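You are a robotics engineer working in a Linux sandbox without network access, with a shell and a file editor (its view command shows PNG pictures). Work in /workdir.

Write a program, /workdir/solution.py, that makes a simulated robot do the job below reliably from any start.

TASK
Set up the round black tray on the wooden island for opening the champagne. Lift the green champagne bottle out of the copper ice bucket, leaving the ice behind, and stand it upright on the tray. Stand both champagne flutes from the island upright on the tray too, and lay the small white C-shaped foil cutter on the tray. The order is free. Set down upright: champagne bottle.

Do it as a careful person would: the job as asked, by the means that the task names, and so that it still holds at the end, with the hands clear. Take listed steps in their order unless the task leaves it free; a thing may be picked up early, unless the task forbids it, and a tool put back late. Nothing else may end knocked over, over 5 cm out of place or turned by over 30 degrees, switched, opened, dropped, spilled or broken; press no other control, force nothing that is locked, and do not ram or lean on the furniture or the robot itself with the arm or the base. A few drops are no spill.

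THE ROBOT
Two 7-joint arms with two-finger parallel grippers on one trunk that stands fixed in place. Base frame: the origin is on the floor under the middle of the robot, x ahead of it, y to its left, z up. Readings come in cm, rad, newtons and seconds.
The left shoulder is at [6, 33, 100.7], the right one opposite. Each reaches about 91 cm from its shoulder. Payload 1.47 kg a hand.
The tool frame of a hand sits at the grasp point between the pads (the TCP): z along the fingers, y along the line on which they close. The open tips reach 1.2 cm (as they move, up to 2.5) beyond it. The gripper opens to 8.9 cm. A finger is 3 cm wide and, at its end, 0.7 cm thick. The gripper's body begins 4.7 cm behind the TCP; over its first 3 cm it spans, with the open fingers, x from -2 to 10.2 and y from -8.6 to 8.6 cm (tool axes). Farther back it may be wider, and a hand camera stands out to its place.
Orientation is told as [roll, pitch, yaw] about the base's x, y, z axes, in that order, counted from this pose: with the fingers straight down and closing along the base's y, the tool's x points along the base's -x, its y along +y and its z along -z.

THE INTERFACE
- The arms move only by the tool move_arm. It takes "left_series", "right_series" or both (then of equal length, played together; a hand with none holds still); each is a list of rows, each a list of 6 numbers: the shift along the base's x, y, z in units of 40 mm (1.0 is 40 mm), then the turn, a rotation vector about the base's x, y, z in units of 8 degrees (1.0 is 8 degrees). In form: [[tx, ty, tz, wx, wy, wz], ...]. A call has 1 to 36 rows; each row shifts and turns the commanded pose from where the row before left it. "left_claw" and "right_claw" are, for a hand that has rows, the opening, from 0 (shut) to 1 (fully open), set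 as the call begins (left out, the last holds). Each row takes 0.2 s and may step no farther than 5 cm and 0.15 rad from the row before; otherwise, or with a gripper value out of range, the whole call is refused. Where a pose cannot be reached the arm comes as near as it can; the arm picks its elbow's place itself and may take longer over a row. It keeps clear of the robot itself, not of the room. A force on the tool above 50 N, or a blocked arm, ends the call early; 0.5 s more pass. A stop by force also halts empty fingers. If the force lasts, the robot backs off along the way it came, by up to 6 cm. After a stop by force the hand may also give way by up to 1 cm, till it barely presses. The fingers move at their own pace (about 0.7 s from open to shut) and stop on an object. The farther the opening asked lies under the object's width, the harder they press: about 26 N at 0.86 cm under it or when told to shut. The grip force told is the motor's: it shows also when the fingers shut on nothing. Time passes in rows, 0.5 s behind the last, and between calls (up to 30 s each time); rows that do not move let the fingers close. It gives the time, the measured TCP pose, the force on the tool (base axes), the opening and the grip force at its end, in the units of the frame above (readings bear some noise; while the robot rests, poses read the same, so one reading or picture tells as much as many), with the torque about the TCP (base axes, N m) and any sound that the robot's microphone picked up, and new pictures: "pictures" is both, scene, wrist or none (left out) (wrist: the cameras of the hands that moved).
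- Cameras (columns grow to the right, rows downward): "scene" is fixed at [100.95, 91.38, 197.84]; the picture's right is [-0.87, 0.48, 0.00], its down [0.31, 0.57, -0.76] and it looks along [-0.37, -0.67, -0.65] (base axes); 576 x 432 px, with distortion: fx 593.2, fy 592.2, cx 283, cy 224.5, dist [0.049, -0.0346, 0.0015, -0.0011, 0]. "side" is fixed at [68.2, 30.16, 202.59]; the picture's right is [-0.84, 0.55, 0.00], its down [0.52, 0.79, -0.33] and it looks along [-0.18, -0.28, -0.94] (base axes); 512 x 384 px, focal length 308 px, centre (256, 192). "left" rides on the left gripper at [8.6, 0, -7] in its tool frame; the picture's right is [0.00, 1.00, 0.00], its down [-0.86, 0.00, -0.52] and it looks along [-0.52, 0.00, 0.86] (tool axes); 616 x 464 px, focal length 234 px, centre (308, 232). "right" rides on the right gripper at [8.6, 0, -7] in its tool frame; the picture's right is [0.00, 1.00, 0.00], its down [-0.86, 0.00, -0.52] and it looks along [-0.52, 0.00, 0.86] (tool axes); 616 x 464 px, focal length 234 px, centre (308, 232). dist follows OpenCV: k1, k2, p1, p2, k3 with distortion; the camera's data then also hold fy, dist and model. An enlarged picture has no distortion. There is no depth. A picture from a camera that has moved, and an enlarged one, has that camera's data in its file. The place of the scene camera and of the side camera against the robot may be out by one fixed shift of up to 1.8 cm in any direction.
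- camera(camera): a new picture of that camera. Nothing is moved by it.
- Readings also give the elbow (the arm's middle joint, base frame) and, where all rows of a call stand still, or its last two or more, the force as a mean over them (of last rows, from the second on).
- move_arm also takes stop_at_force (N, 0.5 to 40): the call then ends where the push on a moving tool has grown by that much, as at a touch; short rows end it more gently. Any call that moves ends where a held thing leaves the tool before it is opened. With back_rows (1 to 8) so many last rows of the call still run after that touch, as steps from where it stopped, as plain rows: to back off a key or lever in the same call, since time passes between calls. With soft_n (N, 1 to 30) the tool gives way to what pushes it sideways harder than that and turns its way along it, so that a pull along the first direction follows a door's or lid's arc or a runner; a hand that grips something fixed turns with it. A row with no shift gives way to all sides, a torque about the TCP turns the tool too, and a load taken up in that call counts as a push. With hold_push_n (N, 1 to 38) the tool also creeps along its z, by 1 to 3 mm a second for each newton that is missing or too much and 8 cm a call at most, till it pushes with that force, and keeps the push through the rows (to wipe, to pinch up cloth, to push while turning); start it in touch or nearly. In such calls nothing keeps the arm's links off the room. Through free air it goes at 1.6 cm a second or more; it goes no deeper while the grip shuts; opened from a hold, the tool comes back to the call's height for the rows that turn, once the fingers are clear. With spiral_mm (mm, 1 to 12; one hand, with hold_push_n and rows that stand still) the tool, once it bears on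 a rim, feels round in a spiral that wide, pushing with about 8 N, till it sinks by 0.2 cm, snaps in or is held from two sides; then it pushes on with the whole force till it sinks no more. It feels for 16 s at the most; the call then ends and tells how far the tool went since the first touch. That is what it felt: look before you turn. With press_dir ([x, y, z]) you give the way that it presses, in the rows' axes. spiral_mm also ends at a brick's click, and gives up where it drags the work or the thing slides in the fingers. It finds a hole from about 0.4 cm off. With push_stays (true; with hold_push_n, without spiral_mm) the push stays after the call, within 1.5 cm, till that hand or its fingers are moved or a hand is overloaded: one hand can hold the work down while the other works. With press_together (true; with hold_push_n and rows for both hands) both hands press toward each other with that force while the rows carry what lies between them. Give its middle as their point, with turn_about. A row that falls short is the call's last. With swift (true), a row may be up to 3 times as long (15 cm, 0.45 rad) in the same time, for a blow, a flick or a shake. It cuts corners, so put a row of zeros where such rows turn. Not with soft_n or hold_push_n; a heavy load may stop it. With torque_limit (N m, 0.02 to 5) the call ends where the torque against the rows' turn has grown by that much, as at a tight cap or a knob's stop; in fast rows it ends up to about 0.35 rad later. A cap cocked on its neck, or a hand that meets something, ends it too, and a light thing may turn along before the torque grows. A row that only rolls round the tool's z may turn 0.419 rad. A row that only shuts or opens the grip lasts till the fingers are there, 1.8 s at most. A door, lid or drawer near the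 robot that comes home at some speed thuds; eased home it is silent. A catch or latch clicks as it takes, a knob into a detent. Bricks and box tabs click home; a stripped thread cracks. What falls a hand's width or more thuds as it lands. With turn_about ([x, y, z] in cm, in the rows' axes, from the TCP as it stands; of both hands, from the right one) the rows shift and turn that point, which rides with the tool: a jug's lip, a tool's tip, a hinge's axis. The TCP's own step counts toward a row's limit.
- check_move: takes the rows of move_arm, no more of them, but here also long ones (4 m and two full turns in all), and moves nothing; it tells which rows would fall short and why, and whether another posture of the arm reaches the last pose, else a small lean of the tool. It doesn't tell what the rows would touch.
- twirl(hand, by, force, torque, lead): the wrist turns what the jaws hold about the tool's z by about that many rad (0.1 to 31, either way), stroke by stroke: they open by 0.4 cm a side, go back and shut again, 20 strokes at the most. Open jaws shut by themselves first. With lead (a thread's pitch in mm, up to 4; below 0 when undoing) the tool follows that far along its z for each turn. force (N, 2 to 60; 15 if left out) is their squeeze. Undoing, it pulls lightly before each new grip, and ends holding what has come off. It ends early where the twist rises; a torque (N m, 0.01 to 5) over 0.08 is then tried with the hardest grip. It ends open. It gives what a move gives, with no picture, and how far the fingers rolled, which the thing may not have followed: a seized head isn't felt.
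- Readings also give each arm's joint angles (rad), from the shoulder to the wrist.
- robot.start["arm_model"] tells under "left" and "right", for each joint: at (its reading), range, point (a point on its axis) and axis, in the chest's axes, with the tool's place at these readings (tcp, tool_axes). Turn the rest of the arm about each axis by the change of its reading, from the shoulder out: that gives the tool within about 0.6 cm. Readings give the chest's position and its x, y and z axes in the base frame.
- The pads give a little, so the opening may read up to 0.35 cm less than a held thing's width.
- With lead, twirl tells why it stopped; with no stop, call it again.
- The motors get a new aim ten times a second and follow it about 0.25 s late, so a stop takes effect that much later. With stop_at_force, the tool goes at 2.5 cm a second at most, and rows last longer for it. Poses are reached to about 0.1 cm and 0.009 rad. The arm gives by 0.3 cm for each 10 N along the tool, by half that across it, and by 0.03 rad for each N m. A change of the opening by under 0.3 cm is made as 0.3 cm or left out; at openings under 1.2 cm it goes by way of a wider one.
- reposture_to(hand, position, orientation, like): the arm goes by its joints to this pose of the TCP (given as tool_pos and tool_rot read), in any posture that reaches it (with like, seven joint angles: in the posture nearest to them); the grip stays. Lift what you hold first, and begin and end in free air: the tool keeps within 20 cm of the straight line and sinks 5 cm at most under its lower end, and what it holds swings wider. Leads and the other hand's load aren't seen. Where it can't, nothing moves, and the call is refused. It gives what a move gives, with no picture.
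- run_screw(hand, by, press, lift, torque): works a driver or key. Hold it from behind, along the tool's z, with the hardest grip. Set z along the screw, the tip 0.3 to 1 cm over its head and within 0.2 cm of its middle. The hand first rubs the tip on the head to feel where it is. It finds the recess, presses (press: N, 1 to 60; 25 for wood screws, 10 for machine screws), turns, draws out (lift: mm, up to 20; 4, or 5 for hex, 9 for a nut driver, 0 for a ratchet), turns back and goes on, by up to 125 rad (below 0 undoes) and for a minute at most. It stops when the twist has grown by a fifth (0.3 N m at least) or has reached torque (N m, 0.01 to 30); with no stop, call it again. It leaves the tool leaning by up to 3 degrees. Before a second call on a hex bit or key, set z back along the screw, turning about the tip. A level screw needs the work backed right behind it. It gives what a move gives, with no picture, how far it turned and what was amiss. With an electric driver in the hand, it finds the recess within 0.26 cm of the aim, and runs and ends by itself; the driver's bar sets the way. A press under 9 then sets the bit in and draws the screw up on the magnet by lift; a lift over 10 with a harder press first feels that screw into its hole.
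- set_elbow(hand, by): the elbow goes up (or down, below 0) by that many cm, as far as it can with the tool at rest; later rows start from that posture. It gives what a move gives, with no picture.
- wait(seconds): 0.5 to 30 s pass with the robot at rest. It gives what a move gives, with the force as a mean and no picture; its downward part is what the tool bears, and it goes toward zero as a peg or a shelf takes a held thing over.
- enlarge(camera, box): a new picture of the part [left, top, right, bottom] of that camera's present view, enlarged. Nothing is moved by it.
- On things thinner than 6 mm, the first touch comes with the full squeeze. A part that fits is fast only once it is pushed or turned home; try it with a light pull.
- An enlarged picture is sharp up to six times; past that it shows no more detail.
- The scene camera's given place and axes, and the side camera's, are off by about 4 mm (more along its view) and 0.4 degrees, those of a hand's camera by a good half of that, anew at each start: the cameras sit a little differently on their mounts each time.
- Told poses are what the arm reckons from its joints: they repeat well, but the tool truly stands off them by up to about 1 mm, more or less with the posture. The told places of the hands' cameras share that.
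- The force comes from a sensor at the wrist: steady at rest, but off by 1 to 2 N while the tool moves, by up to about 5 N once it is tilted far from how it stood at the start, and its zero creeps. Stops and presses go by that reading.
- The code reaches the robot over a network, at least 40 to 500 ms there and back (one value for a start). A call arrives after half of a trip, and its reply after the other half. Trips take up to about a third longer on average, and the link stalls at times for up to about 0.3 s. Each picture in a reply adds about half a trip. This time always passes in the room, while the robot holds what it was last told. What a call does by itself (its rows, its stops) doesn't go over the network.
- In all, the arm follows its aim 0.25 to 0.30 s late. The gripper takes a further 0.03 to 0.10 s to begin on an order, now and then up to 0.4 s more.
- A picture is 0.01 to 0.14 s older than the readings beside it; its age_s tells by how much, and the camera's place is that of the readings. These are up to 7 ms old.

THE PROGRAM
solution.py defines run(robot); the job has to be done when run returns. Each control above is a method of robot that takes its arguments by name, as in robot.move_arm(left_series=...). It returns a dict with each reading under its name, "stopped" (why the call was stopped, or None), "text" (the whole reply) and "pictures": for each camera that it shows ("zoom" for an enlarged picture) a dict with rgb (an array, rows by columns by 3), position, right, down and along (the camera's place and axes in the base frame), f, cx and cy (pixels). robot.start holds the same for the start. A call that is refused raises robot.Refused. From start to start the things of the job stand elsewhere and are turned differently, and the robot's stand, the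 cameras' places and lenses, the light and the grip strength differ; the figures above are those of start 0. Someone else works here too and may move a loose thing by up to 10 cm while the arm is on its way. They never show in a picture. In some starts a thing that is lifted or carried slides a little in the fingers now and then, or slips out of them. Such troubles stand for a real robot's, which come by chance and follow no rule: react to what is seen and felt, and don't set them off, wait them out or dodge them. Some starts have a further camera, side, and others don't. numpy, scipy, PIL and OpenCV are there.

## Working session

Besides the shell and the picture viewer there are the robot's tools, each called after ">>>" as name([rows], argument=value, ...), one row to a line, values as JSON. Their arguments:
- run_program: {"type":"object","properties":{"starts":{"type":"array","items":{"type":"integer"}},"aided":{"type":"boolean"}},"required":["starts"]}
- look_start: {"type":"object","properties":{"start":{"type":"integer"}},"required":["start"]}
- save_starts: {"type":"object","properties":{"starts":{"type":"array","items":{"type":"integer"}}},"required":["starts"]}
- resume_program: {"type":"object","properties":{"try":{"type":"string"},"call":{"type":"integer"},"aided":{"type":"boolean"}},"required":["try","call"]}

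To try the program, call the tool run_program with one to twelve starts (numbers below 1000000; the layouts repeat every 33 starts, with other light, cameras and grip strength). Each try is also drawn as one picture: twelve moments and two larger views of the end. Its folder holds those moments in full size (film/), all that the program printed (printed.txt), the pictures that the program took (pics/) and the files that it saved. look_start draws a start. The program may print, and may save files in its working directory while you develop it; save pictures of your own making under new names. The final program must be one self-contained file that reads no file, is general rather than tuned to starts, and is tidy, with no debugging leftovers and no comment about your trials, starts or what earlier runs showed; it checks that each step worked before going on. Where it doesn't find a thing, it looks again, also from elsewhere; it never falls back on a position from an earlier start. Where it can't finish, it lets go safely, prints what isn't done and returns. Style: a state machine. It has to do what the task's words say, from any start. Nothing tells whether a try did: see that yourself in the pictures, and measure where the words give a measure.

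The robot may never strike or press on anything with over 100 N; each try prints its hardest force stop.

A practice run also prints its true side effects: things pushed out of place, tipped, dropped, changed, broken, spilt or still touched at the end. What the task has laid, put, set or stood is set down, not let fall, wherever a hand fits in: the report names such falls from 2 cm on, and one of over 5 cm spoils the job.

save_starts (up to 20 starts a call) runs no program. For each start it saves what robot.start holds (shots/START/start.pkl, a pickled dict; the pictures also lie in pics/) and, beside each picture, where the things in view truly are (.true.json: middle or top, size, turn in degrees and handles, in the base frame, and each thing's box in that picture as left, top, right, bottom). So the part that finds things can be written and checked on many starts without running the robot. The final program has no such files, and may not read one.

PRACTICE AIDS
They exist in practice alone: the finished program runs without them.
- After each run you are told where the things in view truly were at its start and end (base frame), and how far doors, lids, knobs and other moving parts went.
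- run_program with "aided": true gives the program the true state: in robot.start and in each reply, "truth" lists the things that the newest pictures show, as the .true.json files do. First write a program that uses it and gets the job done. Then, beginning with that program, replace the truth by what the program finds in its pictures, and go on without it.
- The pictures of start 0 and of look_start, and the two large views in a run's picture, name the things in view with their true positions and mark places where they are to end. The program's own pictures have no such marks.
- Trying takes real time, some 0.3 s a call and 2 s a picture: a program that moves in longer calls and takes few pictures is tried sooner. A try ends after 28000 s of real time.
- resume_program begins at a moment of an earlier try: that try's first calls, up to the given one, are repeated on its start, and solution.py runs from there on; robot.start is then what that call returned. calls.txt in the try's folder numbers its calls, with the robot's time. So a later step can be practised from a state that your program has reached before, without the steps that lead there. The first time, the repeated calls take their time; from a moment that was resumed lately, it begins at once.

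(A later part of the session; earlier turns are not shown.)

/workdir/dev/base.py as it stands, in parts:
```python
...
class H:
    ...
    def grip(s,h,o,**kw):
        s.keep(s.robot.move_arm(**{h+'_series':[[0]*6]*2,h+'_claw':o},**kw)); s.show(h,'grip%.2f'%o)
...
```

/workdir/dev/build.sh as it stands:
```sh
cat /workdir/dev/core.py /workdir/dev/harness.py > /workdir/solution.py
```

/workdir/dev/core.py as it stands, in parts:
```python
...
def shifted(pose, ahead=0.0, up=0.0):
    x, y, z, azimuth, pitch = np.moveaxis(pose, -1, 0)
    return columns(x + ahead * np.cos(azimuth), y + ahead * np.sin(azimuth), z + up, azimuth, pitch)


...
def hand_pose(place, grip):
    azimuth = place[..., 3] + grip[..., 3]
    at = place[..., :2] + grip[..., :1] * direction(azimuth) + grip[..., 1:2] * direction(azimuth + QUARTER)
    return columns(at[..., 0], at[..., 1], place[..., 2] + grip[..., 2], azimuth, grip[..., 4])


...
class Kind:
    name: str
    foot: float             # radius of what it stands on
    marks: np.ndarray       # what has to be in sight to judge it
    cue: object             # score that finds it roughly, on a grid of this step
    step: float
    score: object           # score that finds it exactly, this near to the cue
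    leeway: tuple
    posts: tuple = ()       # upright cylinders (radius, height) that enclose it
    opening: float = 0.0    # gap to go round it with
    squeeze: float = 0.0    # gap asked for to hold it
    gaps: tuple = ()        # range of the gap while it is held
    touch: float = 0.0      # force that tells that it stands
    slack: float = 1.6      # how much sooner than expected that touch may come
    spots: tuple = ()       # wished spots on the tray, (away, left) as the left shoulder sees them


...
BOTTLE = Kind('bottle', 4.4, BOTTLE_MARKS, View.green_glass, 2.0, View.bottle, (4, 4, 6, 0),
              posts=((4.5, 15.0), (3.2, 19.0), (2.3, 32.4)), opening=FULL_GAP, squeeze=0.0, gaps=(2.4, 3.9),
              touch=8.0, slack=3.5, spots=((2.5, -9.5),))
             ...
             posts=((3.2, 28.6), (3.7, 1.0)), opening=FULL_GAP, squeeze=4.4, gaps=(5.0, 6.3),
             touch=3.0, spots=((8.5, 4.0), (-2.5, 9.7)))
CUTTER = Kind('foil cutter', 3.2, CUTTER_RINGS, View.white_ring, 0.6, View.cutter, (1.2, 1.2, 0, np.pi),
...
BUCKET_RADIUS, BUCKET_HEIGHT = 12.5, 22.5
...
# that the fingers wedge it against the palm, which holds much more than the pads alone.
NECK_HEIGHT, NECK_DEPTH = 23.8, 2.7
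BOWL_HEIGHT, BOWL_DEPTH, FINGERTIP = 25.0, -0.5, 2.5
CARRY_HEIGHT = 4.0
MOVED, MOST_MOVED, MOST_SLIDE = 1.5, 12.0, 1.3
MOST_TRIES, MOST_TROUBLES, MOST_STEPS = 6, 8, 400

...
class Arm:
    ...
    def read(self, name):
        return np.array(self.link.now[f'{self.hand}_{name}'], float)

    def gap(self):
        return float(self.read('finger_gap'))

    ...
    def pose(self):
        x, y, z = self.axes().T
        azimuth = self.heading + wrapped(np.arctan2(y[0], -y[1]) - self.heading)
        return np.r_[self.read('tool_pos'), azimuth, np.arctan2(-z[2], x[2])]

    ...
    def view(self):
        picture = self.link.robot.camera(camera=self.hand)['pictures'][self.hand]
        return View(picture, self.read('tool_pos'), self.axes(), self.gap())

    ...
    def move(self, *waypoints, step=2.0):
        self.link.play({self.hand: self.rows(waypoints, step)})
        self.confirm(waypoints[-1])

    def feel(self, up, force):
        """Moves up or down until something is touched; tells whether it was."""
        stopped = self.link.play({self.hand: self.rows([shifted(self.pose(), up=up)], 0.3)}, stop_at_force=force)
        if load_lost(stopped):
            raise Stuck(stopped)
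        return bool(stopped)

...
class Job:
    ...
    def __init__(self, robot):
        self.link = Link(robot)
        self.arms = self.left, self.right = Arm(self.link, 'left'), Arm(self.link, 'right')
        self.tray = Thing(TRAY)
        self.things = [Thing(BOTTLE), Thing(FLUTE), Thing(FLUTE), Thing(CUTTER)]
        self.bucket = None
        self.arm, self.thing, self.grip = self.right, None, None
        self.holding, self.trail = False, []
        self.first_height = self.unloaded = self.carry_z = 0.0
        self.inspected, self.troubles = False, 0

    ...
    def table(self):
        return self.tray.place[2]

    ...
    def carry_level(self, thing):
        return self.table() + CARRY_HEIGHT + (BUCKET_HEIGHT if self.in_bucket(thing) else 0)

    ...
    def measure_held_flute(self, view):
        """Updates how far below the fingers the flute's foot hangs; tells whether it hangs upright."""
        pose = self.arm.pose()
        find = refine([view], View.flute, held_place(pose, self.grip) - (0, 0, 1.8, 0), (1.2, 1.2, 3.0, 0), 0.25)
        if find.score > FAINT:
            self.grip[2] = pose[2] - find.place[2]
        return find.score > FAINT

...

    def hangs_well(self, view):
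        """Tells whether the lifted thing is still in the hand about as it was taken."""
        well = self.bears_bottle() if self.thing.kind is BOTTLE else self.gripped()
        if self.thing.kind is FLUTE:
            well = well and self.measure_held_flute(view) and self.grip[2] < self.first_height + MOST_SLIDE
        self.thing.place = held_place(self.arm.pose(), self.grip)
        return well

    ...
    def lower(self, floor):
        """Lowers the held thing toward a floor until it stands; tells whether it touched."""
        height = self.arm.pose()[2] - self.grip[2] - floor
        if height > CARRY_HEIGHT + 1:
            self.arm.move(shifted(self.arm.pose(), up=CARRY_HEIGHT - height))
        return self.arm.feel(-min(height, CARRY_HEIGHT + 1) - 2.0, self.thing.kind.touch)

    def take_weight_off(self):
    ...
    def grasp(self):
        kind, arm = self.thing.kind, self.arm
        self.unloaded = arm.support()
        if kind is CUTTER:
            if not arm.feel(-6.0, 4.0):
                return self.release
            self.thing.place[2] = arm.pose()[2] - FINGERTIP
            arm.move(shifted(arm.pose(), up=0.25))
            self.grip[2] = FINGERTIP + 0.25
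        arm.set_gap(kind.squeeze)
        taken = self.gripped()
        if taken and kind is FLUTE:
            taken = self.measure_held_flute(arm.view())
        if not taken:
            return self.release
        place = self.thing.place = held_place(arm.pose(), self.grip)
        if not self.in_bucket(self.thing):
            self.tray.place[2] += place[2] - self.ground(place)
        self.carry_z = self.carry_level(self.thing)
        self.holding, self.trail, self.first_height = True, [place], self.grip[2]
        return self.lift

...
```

```bash
cd /workdir && python3 - <<'EOF'
p='/workdir/dev/core.py'
s=open(p).read()
def rep(a,b,n=1):
    global s
    assert s.count(a)==n,(a,s.count(a))
    s=s.replace(a,b)
rep("NECK_HEIGHT, NECK_DEPTH = 23.8, 2.7","NECK_HEIGHT, NECK_DEPTH, PALM_DEPTH = 23.8, 3.05, 2.7")
rep("""    touch: float = 0.0      # force that tells that it stands
""","""    hover: float = 4.0      # height at which it is carried
    touch: float = 0.0      # force that tells that it stands
""")
rep("touch=3.0, spots=((8.5, 4.0), (-2.5, 9.7)))","hover=5.0, touch=3.0, spots=((8.5, 4.0), (-2.5, 9.7)))")
rep("CARRY_HEIGHT = 4.0\n","")
rep("self.table() + CARRY_HEIGHT + (BUCKET_HEIGHT","self.table() + thing.kind.hover + (BUCKET_HEIGHT")
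rep("""        height = self.arm.pose()[2] - self.grip[2] - floor
        if height > CARRY_HEIGHT + 1:
            self.arm.move(shifted(self.arm.pose(), up=CARRY_HEIGHT - height))
        return self.arm.feel(-min(height, CARRY_HEIGHT + 1) - 2.0, self.thing.kind.touch)
""","""        kind, height = self.thing.kind, self.arm.pose()[2] - self.grip[2] - floor
        if height > kind.hover + 1:
            self.arm.move(shifted(self.arm.pose(), up=kind.hover - height))
        return self.arm.feel(-min(height, kind.hover + 1) - 2.0, kind.touch)
""")
rep("MOST_TRIES, MOST_TROUBLES, MOST_STEPS = 6, 8, 400","MOST_TRIES, MOST_TROUBLES, MOST_STEPS = 9, 8, 400")
rep("self.first_height = self.unloaded = self.carry_z = 0.0","self.first_height = self.first_gap = self.unloaded = self.carry_z = 0.0")
rep("""        self.holding, self.trail, self.first_height = True, [place], self.grip[2]
""","""        self.holding, self.trail = True, [place]
        self.first_height, self.first_gap = self.grip[2], arm.gap()
""")
rep("""        pose = self.arm.pose()
        self.arm.move(shifted(pose, up=2.0), step=0.6)
        self.arm.move(np.r_[pose[:2], self.carry_z + self.grip[2], pose[3:]], step=1.5)
        return self.carry if self.hangs_well(self.arm.view()) else self.put_back
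""","""        \"\"\"Lifts the thing a little and then fully, checking the hold each time.\"\"\"
        x, y, z, yaw = self.trail[0]
        for level, step in ((z + 2.0, 0.6), (self.carry_z, 1.5)):
            self.arm.move(hand_pose(np.array([x, y, level, yaw]), self.grip), step=step)
            if not self.hangs_well(self.arm.view()) or (self.neck_slid() and self.thing.tries < MOST_TRIES / 2):
                return self.put_back
        return self.carry
""")
rep("""    def hangs_well(self, view):
""","""    def neck_slid(self):
        \"\"\"The neck tapers, so the gap narrows when the bottle slides down.\"\"\"
        return self.thing.kind is BOTTLE and self.arm.gap() < self.first_gap - 0.17

    def hangs_well(self, view):
""")
rep("""        if not taken:
            return self.release
""","""        if not taken:
            return self.release
        if kind is BOTTLE:
            self.grip[0] = PALM_DEPTH
""")
open(p,'w').write(s)
EOF
grep -n "CARRY_HEIGHT" dev/*.py | grep -v core_; sh dev/build.sh; python3 -c "import ast;ast.parse(open('solution.py').read())"; export OMP_NUM_THREADS=1 OPENBLAS_NUM_THREADS=1; python3 dev/fake.py dev/core.py '[4]' 0.1 q
```

```text
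10/4 sp 12 miss  0.2 choosr J3  1.3 set_dr J5  2.0 choosr lim 0.0 room  2.8 approl load 5.5 shelf 12.9 surver span 62.2 rows 711 rep 1 [] 
26/4 sp 12 miss  0.0 approl J3  1.3 set_dr J5  2.1 choosr lim 0.1 room  2.8 closer load 5.6 shelf  7.7 surver span 61.1 rows 662 rep 2 [] 
        miss J3 J5 lim room load shelf span troubles rep spacing
median [ 0.02  1.48  0.8   0.7   2.8   5.5  12.12 61.3   0.    0.   12.38]
min [ 0.02  0.68  0.42  0.    1.88  1.3   3.9  58.36  0.    0.    7.78]
max [ 0.15  1.88  2.31  0.83  2.8   5.59 28.08 64.51  0.    2.   12.39]
with troubles 0 of 33 repostures 7.0
```

>>> run_program(starts=[3,21,23,16,17,18,19,24,25,27,28,32], aided=true)

```text
start 3: the program ran to its end; ended at 256 s after 170 calls; force stops 0; side effects: none; picture: runs/025_start3/film.png
truly, at the start (base frame, cm): champagne bottle middle [57.0, -44.0, 112.0], turned 90.0 degrees; round tray middle [69.0, -5.0, 89.2], turned 90.0 degrees; foil cutter middle [60.8, 31.2, 88.6], turned -84.0 degrees; champagne flute middle [59.2, 21.2, 102.3], turned -85.0 degrees; champagne flute middle [76.0, 25.8, 102.3], turned -118.0 degrees; right bucket ring handle middle [58.0, -32.2, 103.3], turned to 0.1 degrees (shut 0.0, open 150.0); foil hood middle [57.6, -43.9, 127.3], turned 90.0 degrees; ice cube middle [56.0, -37.8, 94.8], turned -169.0 degrees; copper ice bucket middle [57.2, -44.3, 99.3], turned 86.0 degrees; foil cutter jaw middle [57.8, 31.3, 88.6], turned to -0.0 degrees (shut 0.0, open 22.0); ice cube middle [51.0, -44.1, 93.6], turned 99.0 degrees; ice cube middle [60.4, -38.7, 94.4], turned 155.0 degrees
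truly, at the end (base frame, cm): champagne bottle middle [66.6, -13.9, 103.4], turned 95.0 degrees; round tray middle [69.0, -5.0, 89.2], turned 90.0 degrees; foil cutter middle [58.9, -1.1, 89.0], turned 12.0 degrees; champagne flute middle [78.3, -5.3, 102.7], turned -118.0 degrees; champagne flute middle [71.9, 4.9, 102.7], turned -136.0 degrees; foil hood middle [67.1, -13.7, 118.7], turned 95.0 degrees; right bucket ring handle middle [58.0, -32.2, 103.3], turned to 0.1 degrees (shut 0.0, open 150.0)
truly, parts that move: right bucket ring handle turns from 0 (shut) to 150 (open) degrees: 0.1 at the start, 0.1 to 0.1 on the way, 0.1 at the end; foil cutter jaw turns from 0 (shut) to 22 (open) degrees: -0 at the start, -0 to -0 on the way, -0 at the end; left bucket ring handle turns from 0 (shut) to 150 (open) degrees: -0.1 at the start, -0.1 to -0.1 on the way, -0.1 at the end; right island drawer slides from 0 (shut) to 330 (open) mm: 0 at the start, 0 to 0 on the way, 0 at the end
['The tray is set up.'] moved@cutter close_in; cutter close_in->choose

start 21: the program ran to its end; ended at 254 s after 190 calls; force stops 0; side effects: champagne foil tipped; harm booked: foil torn (champagne, law fizz: 0 to 1); champagne foil was pushed out of place; champagne foil came off; champagne foil was dropped, not set down; picture: runs/025_start21/film.png
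truly, at the start (base frame, cm): champagne bottle middle [62.1, -39.0, 112.0], turned 90.0 degrees; round tray middle [74.0, 0.0, 89.2], turned 90.0 degrees; foil cutter middle [53.4, 23.5, 88.6], turned -80.0 degrees; champagne flute middle [60.8, 34.7, 102.3], turned 102.0 degrees; champagne flute middle [73.4, 36.3, 102.3], turned 45.0 degrees; right bucket ring handle middle [63.0, -27.2, 103.3], turned to 0.1 degrees (shut 0.0, open 150.0); foil hood middle [62.6, -38.9, 127.3], turned 90.0 degrees; ice cube middle [61.0, -32.8, 94.8], turned -169.0 degrees; ice cube middle [56.0, -39.1, 93.6], turned 99.0 degrees; copper ice bucket middle [62.2, -39.3, 99.3], turned 86.0 degrees
truly, at the end (base frame, cm): champagne bottle middle [71.8, -9.4, 103.4], turned 122.0 degrees; round tray middle [74.0, 0.0, 89.2], turned 90.0 degrees; foil cutter middle [65.4, 1.6, 89.0], turned -121.0 degrees; champagne flute middle [83.5, 0.2, 102.7], turned 62.0 degrees; champagne flute middle [75.8, 9.9, 102.7], turned 26.0 degrees; right bucket ring handle middle [63.0, -27.2, 103.3], turned to 0.1 degrees (shut 0.0, open 150.0); wire cork cage middle [71.8, -9.4, 118.7], turned 122.0 degrees; champagne cork middle [71.8, -9.4, 118.3], turned 122.0 degrees
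truly, parts that move: right bucket ring handle turns from 0 (shut) to 150 (open) degrees: 0.1 at the start, 0.1 to 0.1 on the way, 0.1 at the end; left bucket ring handle turns from 0 (shut) to 150 (open) degrees: -0.1 at the start, -0.1 to -0.1 on the way, -0.1 at the end; wire cage loop turns from 0 (shut) to 1080 (open) degrees: 0 at the start, 0 to 0 on the way, 0 at the end; wire cage stem turns from 0 (shut) to 90 (open) degrees: 0 at the start, 0 to 0 on the way, 0 at the end; foil cutter jaw turns from 0 (shut) to 22 (open) degrees: -0 at the start, -0 to -0 on the way, -0 at the end; right island drawer slides from 0 (shut) to 330 (open) mm: 0 at the start, 0 to 0 on the way, 0 at the end
['The tray is set up.'] bottle lift: pop, thud; bottle put_back; bottle release: thud

start 23: the program ran to its end; ended at 222 s after 160 calls; force stops 0; side effects: none; picture: runs/025_start23/film.png
truly, at the start (base frame, cm): champagne bottle middle [37.1, -49.0, 112.0], turned 90.0 degrees; round tray middle [49.0, -10.0, 89.2], turned 90.0 degrees; foil cutter middle [27.4, -2.4, 88.6], turned 79.0 degrees; champagne flute middle [32.7, 17.8, 102.3], turned -158.0 degrees; champagne flute middle [75.2, 14.4, 102.3], turned 67.0 degrees; right bucket ring handle middle [38.1, -37.2, 103.3], turned to 0.1 degrees (shut 0.0, open 150.0); foil hood middle [37.6, -48.9, 127.3], turned 90.0 degrees; foil cutter jaw middle [30.3, -3.4, 88.6], turned to -0.0 degrees (shut 0.0, open 22.0); ice cube middle [32.9, -45.1, 94.8], turned -168.0 degrees; copper ice bucket middle [37.2, -49.3, 99.3], turned 86.0 degrees; ice cube middle [31.0, -49.1, 93.6], turned 99.0 degrees
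truly, at the end (base frame, cm): champagne bottle middle [43.5, -18.3, 103.4], turned 102.0 degrees; round tray middle [49.0, -10.0, 89.2], turned 90.0 degrees; foil cutter middle [38.7, -4.8, 89.0], turned 62.0 degrees; champagne flute middle [57.6, -13.1, 102.7], turned 138.0 degrees; champagne flute middle [53.9, -1.3, 102.7], turned 46.0 degrees; foil hood middle [43.9, -18.1, 118.7], turned 102.0 degrees; right bucket ring handle middle [38.1, -37.2, 103.3], turned to 0.1 degrees (shut 0.0, open 150.0); copper ice bucket middle [37.2, -49.3, 99.3], turned 86.0 degrees
truly, parts that move: right bucket ring handle turns from 0 (shut) to 150 (open) degrees: 0.1 at the start, 0.1 to 0.1 on the way, 0.1 at the end; foil cutter jaw turns from 0 (shut) to 22 (open) degrees: -0 at the start, -0 to -0 on the way, -0 at the end; right island drawer slides from 0 (shut) to 330 (open) mm: 0 at the start, 0 to 0 on the way, 0 at the end
['The tray is set up.']

start 16: the program ran to its end; ended at 255 s after 164 calls; force stops 0; side effects: none; picture: runs/025_start16/film.png
truly, at the start (base frame, cm): champagne bottle middle [57.1, -39.0, 112.0], turned 90.0 degrees; round tray middle [69.0, 0.0, 89.2], turned 90.0 degrees; foil cutter middle [47.1, 10.3, 88.6], turned 106.0 degrees; champagne flute middle [55.0, 40.2, 102.3], turned -146.0 degrees; champagne flute middle [90.3, 36.2, 102.3], turned 90.0 degrees; foil hood middle [57.6, -38.9, 127.3], turned 90.0 degrees; foil cutter jaw middle [50.0, 10.7, 88.6], turned to -0.0 degrees (shut 0.0, open 22.0); right bucket ring handle middle [58.0, -27.2, 103.3], turned to 0.1 degrees (shut 0.0, open 150.0)
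truly, at the end (base frame, cm): champagne bottle middle [67.4, -9.4, 103.4], turned 82.0 degrees; round tray middle [69.0, 0.0, 89.2], turned 90.0 degrees; foil cutter middle [58.1, 2.4, 89.0], turned 69.0 degrees; champagne flute middle [78.6, -0.1, 102.7], turned 173.0 degrees; champagne flute middle [71.5, 9.7, 102.7], turned 68.0 degrees; right bucket ring handle middle [58.0, -27.2, 103.3], turned to 0.1 degrees (shut 0.0, open 150.0); foil hood middle [67.8, -9.4, 118.7], turned 82.0 degrees
truly, parts that move: foil cutter jaw turns from 0 (shut) to 22 (open) degrees: -0 at the start, -0 to -0 on the way, -0 at the end; right bucket ring handle turns from 0 (shut) to 150 (open) degrees: 0.1 at the start, 0.1 to 0.1 on the way, 0.1 at the end; left bucket ring handle turns from 0 (shut) to 150 (open) degrees: -0.1 at the start, -0.1 to -0.1 on the way, -0.1 at the end; right island drawer slides from 0 (shut) to 330 (open) mm: 0 at the start, 0 to 0 on the way, 0 at the end
['The tray is set up.']

start 17: the program ran to its end; ended at 265 s after 168 calls; force stops 0; side effects: none; picture: runs/025_start17/film.png
truly, at the start (base frame, cm): champagne bottle middle [57.1, -34.0, 112.0], turned 90.0 degrees; round tray middle [69.0, 5.0, 89.2], turned 90.0 degrees; foil cutter middle [58.6, 40.6, 88.6], turned -89.0 degrees; champagne flute middle [54.5, 30.5, 102.3], turned -163.0 degrees; champagne flute middle [66.9, 45.0, 102.3], turned -56.0 degrees; right bucket ring handle middle [58.0, -22.2, 103.3], turned to 0.1 degrees (shut 0.0, open 150.0); foil hood middle [57.6, -33.9, 127.3], turned 90.0 degrees; copper ice bucket middle [57.2, -34.3, 99.3], turned 86.0 degrees; ice cube middle [52.1, -37.7, 94.8], turned -170.0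 degrees
truly, at the end (base frame, cm): champagne bottle middle [67.1, -4.5, 103.4], turned 115.0 degrees; round tray middle [69.0, 5.0, 89.2], turned 90.0 degrees; foil cutter middle [59.1, 5.2, 89.0], turned 176.0 degrees; champagne flute middle [78.0, 4.8, 102.7], turned 143.0 degrees; champagne flute middle [70.3, 14.7, 102.7], turned -83.0 degrees; right bucket ring handle middle [58.0, -22.2, 103.3], turned to 0.1 degrees (shut 0.0, open 150.0); left bucket ring handle middle [56.3, -46.5, 103.3], turned to -0.1 degrees (shut 0.0, open 150.0); foil hood middle [67.5, -4.2, 118.7], turned 115.0 degrees; copper ice bucket middle [57.2, -34.3, 99.3], turned 86.0 degrees
truly, parts that move: right bucket ring handle turns from 0 (shut) to 150 (open) degrees: 0.1 at the start, 0.1 to 0.1 on the way, 0.1 at the end; left bucket ring handle turns from 0 (shut) to 150 (open) degrees: -0.1 at the start, -0.1 to -0.1 on the way, -0.1 at the end; foil cutter jaw turns from 0 (shut) to 22 (open) degrees: -0 at the start, -0 to -0 on the way, -0 at the end; right island drawer slides from 0 (shut) to 330 (open) mm: 0 at the start, 0 to 0 on the way, 0 at the end
['The tray is set up.']

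start 18: the program ran to its end; ended at 225 s after 166 calls; force stops 0; side effects: none; picture: runs/025_start18/film.png
truly, at the start (base frame, cm): champagne bottle middle [52.0, -39.0, 112.0], turned 90.0 degrees; round tray middle [64.0, 0.0, 89.2], turned 90.0 degrees; foil cutter middle [44.5, 37.3, 88.6], turned -132.0 degrees; champagne flute middle [54.3, 32.9, 102.3], turned -54.0 degrees; champagne flute middle [89.6, 21.0, 102.3], turned 21.0 degrees; foil hood middle [52.6, -38.9, 127.3], turned 90.0 degrees; right bucket ring handle middle [53.0, -27.2, 103.3], turned to 0.1 degrees (shut 0.0, open 150.0); ice cube middle [51.0, -32.8, 94.8], turned -169.0 degrees
truly, at the end (base frame, cm): champagne bottle middle [61.7, -9.3, 103.4], turned 87.0 degrees; round tray middle [64.0, 0.0, 89.2], turned 90.0 degrees; foil cutter middle [54.6, 1.3, 89.0], turned 170.0 degrees; champagne flute middle [73.4, -0.4, 102.7], turned -97.0 degrees; champagne flute middle [66.7, 9.6, 102.7], turned 17.0 degrees; foil hood middle [62.2, -9.2, 118.7], turned 87.0 degrees; right bucket ring handle middle [53.0, -27.2, 103.3], turned to 0.1 degrees (shut 0.0, open 150.0); left bucket ring handle middle [51.3, -51.5, 103.3], turned to -0.1 degrees (shut 0.0, open 150.0); copper ice bucket middle [52.2, -39.3, 99.3], turned 86.0 degrees; ice cube middle [47.9, -35.1, 94.8], turned -168.0 degrees
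truly, parts that move: right bucket ring handle turns from 0 (shut) to 150 (open) degrees: 0.1 at the start, 0.1 to 0.1 on the way, 0.1 at the end; left bucket ring handle turns from 0 (shut) to 150 (open) degrees: -0.1 at the start, -0.1 to -0.1 on the way, -0.1 at the end; foil cutter jaw turns from 0 (shut) to 22 (open) degrees: -0 at the start, -0 to -0 on the way, -0 at the end; right island drawer slides from 0 (shut) to 330 (open) mm: 0 at the start, 0 to 0 on the way, 0 at the end
['The tray is set up.'] moved@cutter close_in; cutter close_in->choose

start 19: the program ran to its end; ended at 341 s after 194 calls; force stops 0; side effects: none; picture: runs/025_start19/film.png
truly, at the start (base frame, cm): champagne bottle middle [57.1, -44.0, 112.0], turned 90.0 degrees; round tray middle [69.0, -5.0, 89.2], turned 90.0 degrees; foil cutter middle [59.4, 21.2, 88.6], turned 83.0 degrees; champagne flute middle [69.0, 33.2, 102.3], turned 85.0 degrees; champagne flute middle [73.7, 18.2, 102.3], turned 169.0 degrees; right bucket ring handle middle [58.0, -32.2, 103.3], turned to 0.1 degrees (shut 0.0, open 150.0); foil hood middle [57.6, -43.9, 127.3], turned 90.0 degrees; ice cube middle [56.0, -37.8, 94.8], turned -169.0 degrees; foil cutter jaw middle [62.2, 20.4, 88.6], turned to -0.0 degrees (shut 0.0, open 22.0)
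truly, at the end (base frame, cm): champagne bottle middle [66.5, -14.3, 103.4], turned 88.0 degrees; round tray middle [69.0, -5.0, 89.2], turned 90.0 degrees; foil cutter middle [58.2, -2.3, 89.0], turned 77.0 degrees; champagne flute middle [72.0, 4.9, 102.7], turned 61.0 degrees; champagne flute middle [78.4, -5.9, 102.7], turned 110.0 degrees; foil hood middle [67.0, -14.3, 118.7], turned 88.0 degrees; right bucket ring handle middle [58.0, -32.2, 103.3], turned to 0.1 degrees (shut 0.0, open 150.0)
truly, parts that move: right bucket ring handle turns from 0 (shut) to 150 (open) degrees: 0.1 at the start, 0.1 to 0.1 on the way, 0.1 at the end; foil cutter jaw turns from 0 (shut) to 22 (open) degrees: -0 at the start, -0 to -0 on the way, -0 at the end; left bucket ring handle turns from 0 (shut) to 150 (open) degrees: -0.1 at the start, -0.1 to -0.1 on the way, -0.1 at the end; right island drawer slides from 0 (shut) to 330 (open) mm: 0 at the start, 0 to 0 on the way, 0 at the end
['The tray is set up.'] flute put_back; flute put_back

start 24: the program ran to its end; ended at 246 s after 184 calls; force stops 0; side effects: none; picture: runs/025_start24/film.png
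truly, at the start (base frame, cm): champagne bottle middle [57.1, -39.0, 112.0], turned 90.0 degrees; round tray middle [69.0, 0.0, 89.2], turned 90.0 degrees; foil cutter middle [52.7, 35.6, 88.6], turned -27.0 degrees; champagne flute middle [63.9, 30.7, 102.3], turned -92.0 degrees; champagne flute middle [79.9, 33.8, 102.3], turned -84.0 degrees; foil hood middle [57.6, -38.9, 127.3], turned 90.0 degrees; right bucket ring handle middle [58.0, -27.2, 103.3], turned to 0.1 degrees (shut 0.0, open 150.0); foil cutter jaw middle [51.0, 33.1, 88.6], turned to -0.0 degrees (shut 0.0, open 22.0)
truly, at the end (base frame, cm): champagne bottle middle [66.9, -8.9, 103.4], turned 92.0 degrees; round tray middle [69.0, 0.0, 89.2], turned 90.0 degrees; foil cutter middle [58.8, 3.4, 89.0], turned -2.0 degrees; champagne flute middle [78.1, -0.4, 102.7], turned -158.0 degrees; champagne flute middle [71.3, 9.8, 102.7], turned -105.0 degrees; right bucket ring handle middle [58.0, -27.2, 103.3], turned to 0.1 degrees (shut 0.0, open 150.0); foil hood middle [67.4, -8.8, 118.7], turned 92.0 degrees
truly, parts that move: right bucket ring handle turns from 0 (shut) to 150 (open) degrees: 0.1 at the start, 0.1 to 0.1 on the way, 0.1 at the end; foil cutter jaw turns from 0 (shut) to 22 (open) degrees: -0 at the start, -0 to -0 on the way, -0 at the end; left bucket ring handle turns from 0 (shut) to 150 (open) degrees: -0.1 at the start, -0.1 to -0.1 on the way, -0.1 at the end; right island drawer slides from 0 (shut) to 330 (open) mm: 0 at the start, 0 to 0 on the way, 0 at the end
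['The tray is set up.'] flute put_back

start 25: the program ran to its end; ended at 213 s after 162 calls; force stops 0; side effects: none; picture: runs/025_start25/film.png
truly, at the start (base frame, cm): champagne bottle middle [57.1, -39.0, 112.0], turned 90.0 degrees; round tray middle [69.0, 0.0, 89.2], turned 90.0 degrees; foil cutter middle [62.7, 29.0, 88.6], turned 53.0 degrees; champagne flute middle [58.2, 38.8, 102.3], turned 4.0 degrees; champagne flute middle [79.5, 28.6, 102.3], turned 158.0 degrees; right bucket ring handle middle [58.0, -27.2, 103.3], turned to 0.1 degrees (shut 0.0, open 150.0); foil hood middle [57.6, -38.9, 127.3], turned 90.0 degrees; copper ice bucket middle [57.2, -39.3, 99.3], turned 86.0 degrees; ice cube middle [51.0, -39.1, 93.6], turned 99.0 degrees
truly, at the end (base frame, cm): champagne bottle middle [66.6, -9.6, 103.4], turned 74.0 degrees; round tray middle [69.0, 0.0, 89.2], turned 90.0 degrees; foil cutter middle [58.5, 3.3, 89.0], turned -7.0 degrees; champagne flute middle [77.9, -0.8, 102.7], turned -44.0 degrees; champagne flute middle [71.0, 9.4, 102.7], turned 141.0 degrees; foil hood middle [67.0, -9.6, 118.7], turned 74.0 degrees; right bucket ring handle middle [58.0, -27.2, 103.3], turned to 0.1 degrees (shut 0.0, open 150.0)
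truly, parts that move: right bucket ring handle turns from 0 (shut) to 150 (open) degrees: 0.1 at the start, 0.1 to 0.1 on the way, 0.1 at the end; left bucket ring handle turns from 0 (shut) to 150 (open) degrees: -0.1 at the start, -0.1 to -0.1 on the way, -0.1 at the end; foil cutter jaw turns from 0 (shut) to 22 (open) degrees: -0 at the start, -0 to -0 on the way, -0 at the end; right island drawer slides from 0 (shut) to 330 (open) mm: 0 at the start, 0 to 0 on the way, 0 at the end
['The tray is set up.']

start 27: the program ran to its end; ended at 226 s after 162 calls; force stops 0; side effects: none; picture: runs/025_start27/film.png
truly, at the start (base frame, cm): champagne bottle middle [57.1, -34.0, 112.0], turned 90.0 degrees; round tray middle [69.0, 5.0, 89.2], turned 90.0 degrees; foil cutter middle [56.1, 30.0, 88.6], turned 5.0 degrees; champagne flute middle [60.4, 46.2, 102.3], turned -51.0 degrees; champagne flute middle [80.9, 42.9, 102.3], turned -148.0 degrees; right bucket ring handle middle [58.0, -22.2, 103.3], turned to 0.1 degrees (shut 0.0, open 150.0); foil hood middle [57.6, -33.9, 127.3], turned 90.0 degrees; foil cutter jaw middle [56.0, 27.0, 88.6], turned to -0.0 degrees (shut 0.0, open 22.0)
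truly, at the end (base frame, cm): champagne bottle middle [67.7, -5.2, 103.4], turned 107.0 degrees; round tray middle [69.0, 5.0, 89.2], turned 90.0 degrees; foil cutter middle [58.7, 7.4, 89.0], turned -4.0 degrees; champagne flute middle [78.9, 4.8, 102.7], turned -102.0 degrees; champagne flute middle [71.1, 14.6, 102.7], turned -171.0 degrees; right bucket ring handle middle [58.0, -22.2, 103.3], turned to 0.1 degrees (shut 0.0, open 150.0); left bucket ring handle middle [56.3, -46.5, 103.3], turned to -0.1 degrees (shut 0.0, open 150.0); foil hood middle [68.1, -4.9, 118.7], turned 107.0 degrees; copper ice bucket middle [57.2, -34.3, 99.3], turned 86.0 degrees
truly, parts that move: right bucket ring handle turns from 0 (shut) to 150 (open) degrees: 0.1 at the start, 0.1 to 0.1 on the way, 0.1 at the end; foil cutter jaw turns from 0 (shut) to 22 (open) degrees: -0 at the start, -0 to -0 on the way, -0 at the end; left bucket ring handle turns from 0 (shut) to 150 (open) degrees: -0.1 at the start, -0.1 to -0.1 on the way, -0.1 at the end; right island drawer slides from 0 (shut) to 330 (open) mm: 0 at the start, 0 to 0 on the way, 0 at the end
['The tray is set up.']

start 28: the program ran to its end; ended at 274 s after 172 calls; force stops 0; side effects: none; picture: runs/025_start28/film.png
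truly, at the start (base frame, cm): champagne bottle middle [52.1, -44.0, 112.0], turned 90.0 degrees; round tray middle [64.0, -5.0, 89.2], turned 90.0 degrees; foil cutter middle [66.0, 17.6, 88.6], turned 43.0 degrees; champagne flute middle [46.6, 25.2, 102.3], turned -141.0 degrees; champagne flute middle [73.1, 33.8, 102.3], turned -157.0 degrees; foil hood middle [52.6, -43.9, 127.3], turned 90.0 degrees; right bucket ring handle middle [53.0, -32.2, 103.3], turned to 0.1 degrees (shut 0.0, open 150.0)
truly, at the end (base frame, cm): champagne bottle middle [60.8, -13.9, 103.4], turned 124.0 degrees; round tray middle [64.0, -5.0, 89.2], turned 90.0 degrees; foil cutter middle [53.3, -1.8, 89.0], turned 78.0 degrees; champagne flute middle [72.8, -5.8, 102.7], turned 148.0 degrees; champagne flute middle [67.0, 4.6, 102.7], turned -175.0 degrees; foil hood middle [61.1, -13.6, 118.7], turned 124.0 degrees; right bucket ring handle middle [53.0, -32.2, 103.3], turned to 0.1 degrees (shut 0.0, open 150.0); copper ice bucket middle [52.2, -44.3, 99.3], turned 86.0 degrees
truly, parts that move: right bucket ring handle turns from 0 (shut) to 150 (open) degrees: 0.1 at the start, 0.1 to 0.1 on the way, 0.1 at the end; left bucket ring handle turns from 0 (shut) to 150 (open) degrees: -0.1 at the start, -0.1 to -0.1 on the way, -0.1 at the end; foil cutter jaw turns from 0 (shut) to 22 (open) degrees: -0 at the start, -0 to -0 on the way, -0 at the end
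['The tray is set up.']

start 32: the program ran to its end; ended at 290 s after 215 calls; force stops 0; side effects: none; picture: runs/025_start32/film.png
truly, at the start (base frame, cm): champagne bottle middle [57.1, -34.0, 112.0], turned 90.0 degrees; round tray middle [69.0, 5.0, 89.2], turned 90.0 degrees; foil cutter middle [50.7, 40.4, 88.6], turned -115.0 degrees; champagne flute middle [48.9, 29.8, 102.3], turned -44.0 degrees; champagne flute middle [71.0, 30.5, 102.3], turned -146.0 degrees; right bucket ring handle middle [58.0, -22.2, 103.3], turned to 0.1 degrees (shut 0.0, open 150.0); foil hood middle [57.6, -33.9, 127.3], turned 90.0 degrees; ice cube middle [56.0, -27.8, 94.8], turned -169.0 degrees
truly, at the end (base frame, cm): champagne bottle middle [67.5, -4.6, 103.4], turned 79.0 degrees; round tray middle [69.0, 5.0, 89.2], turned 90.0 degrees; foil cutter middle [60.4, 6.8, 89.0], turned -96.0 degrees; champagne flute middle [78.8, 5.1, 102.7], turned -85.0 degrees; champagne flute middle [71.1, 14.9, 102.7], turned -160.0 degrees; right bucket ring handle middle [58.0, -22.2, 103.3], turned to 0.1 degrees (shut 0.0, open 150.0); left bucket ring handle middle [56.3, -46.5, 103.3], turned to -0.1 degrees (shut 0.0, open 150.0); foil hood middle [68.0, -4.5, 118.7], turned 79.0 degrees; copper ice bucket middle [57.2, -34.3, 99.3], turned 86.0 degrees
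truly, parts that move: right bucket ring handle turns from 0 (shut) to 150 (open) degrees: 0.1 at the start, 0.1 to 0.1 on the way, 0.1 at the end; left bucket ring handle turns from 0 (shut) to 150 (open) degrees: -0.1 at the start, -0.1 to -0.1 on the way, -0.1 at the end; foil cutter jaw turns from 0 (shut) to 22 (open) degrees: -0 at the start, -0 to -0 on the way, -0 at the end; right island drawer slides from 0 (shut) to 330 (open) mm: 0 at the start, 0 to 0 on the way, 0 at the end
['The tray is set up.'] bottle put_back; flute put_back; cutter grasp->release; moved@cutter release
```

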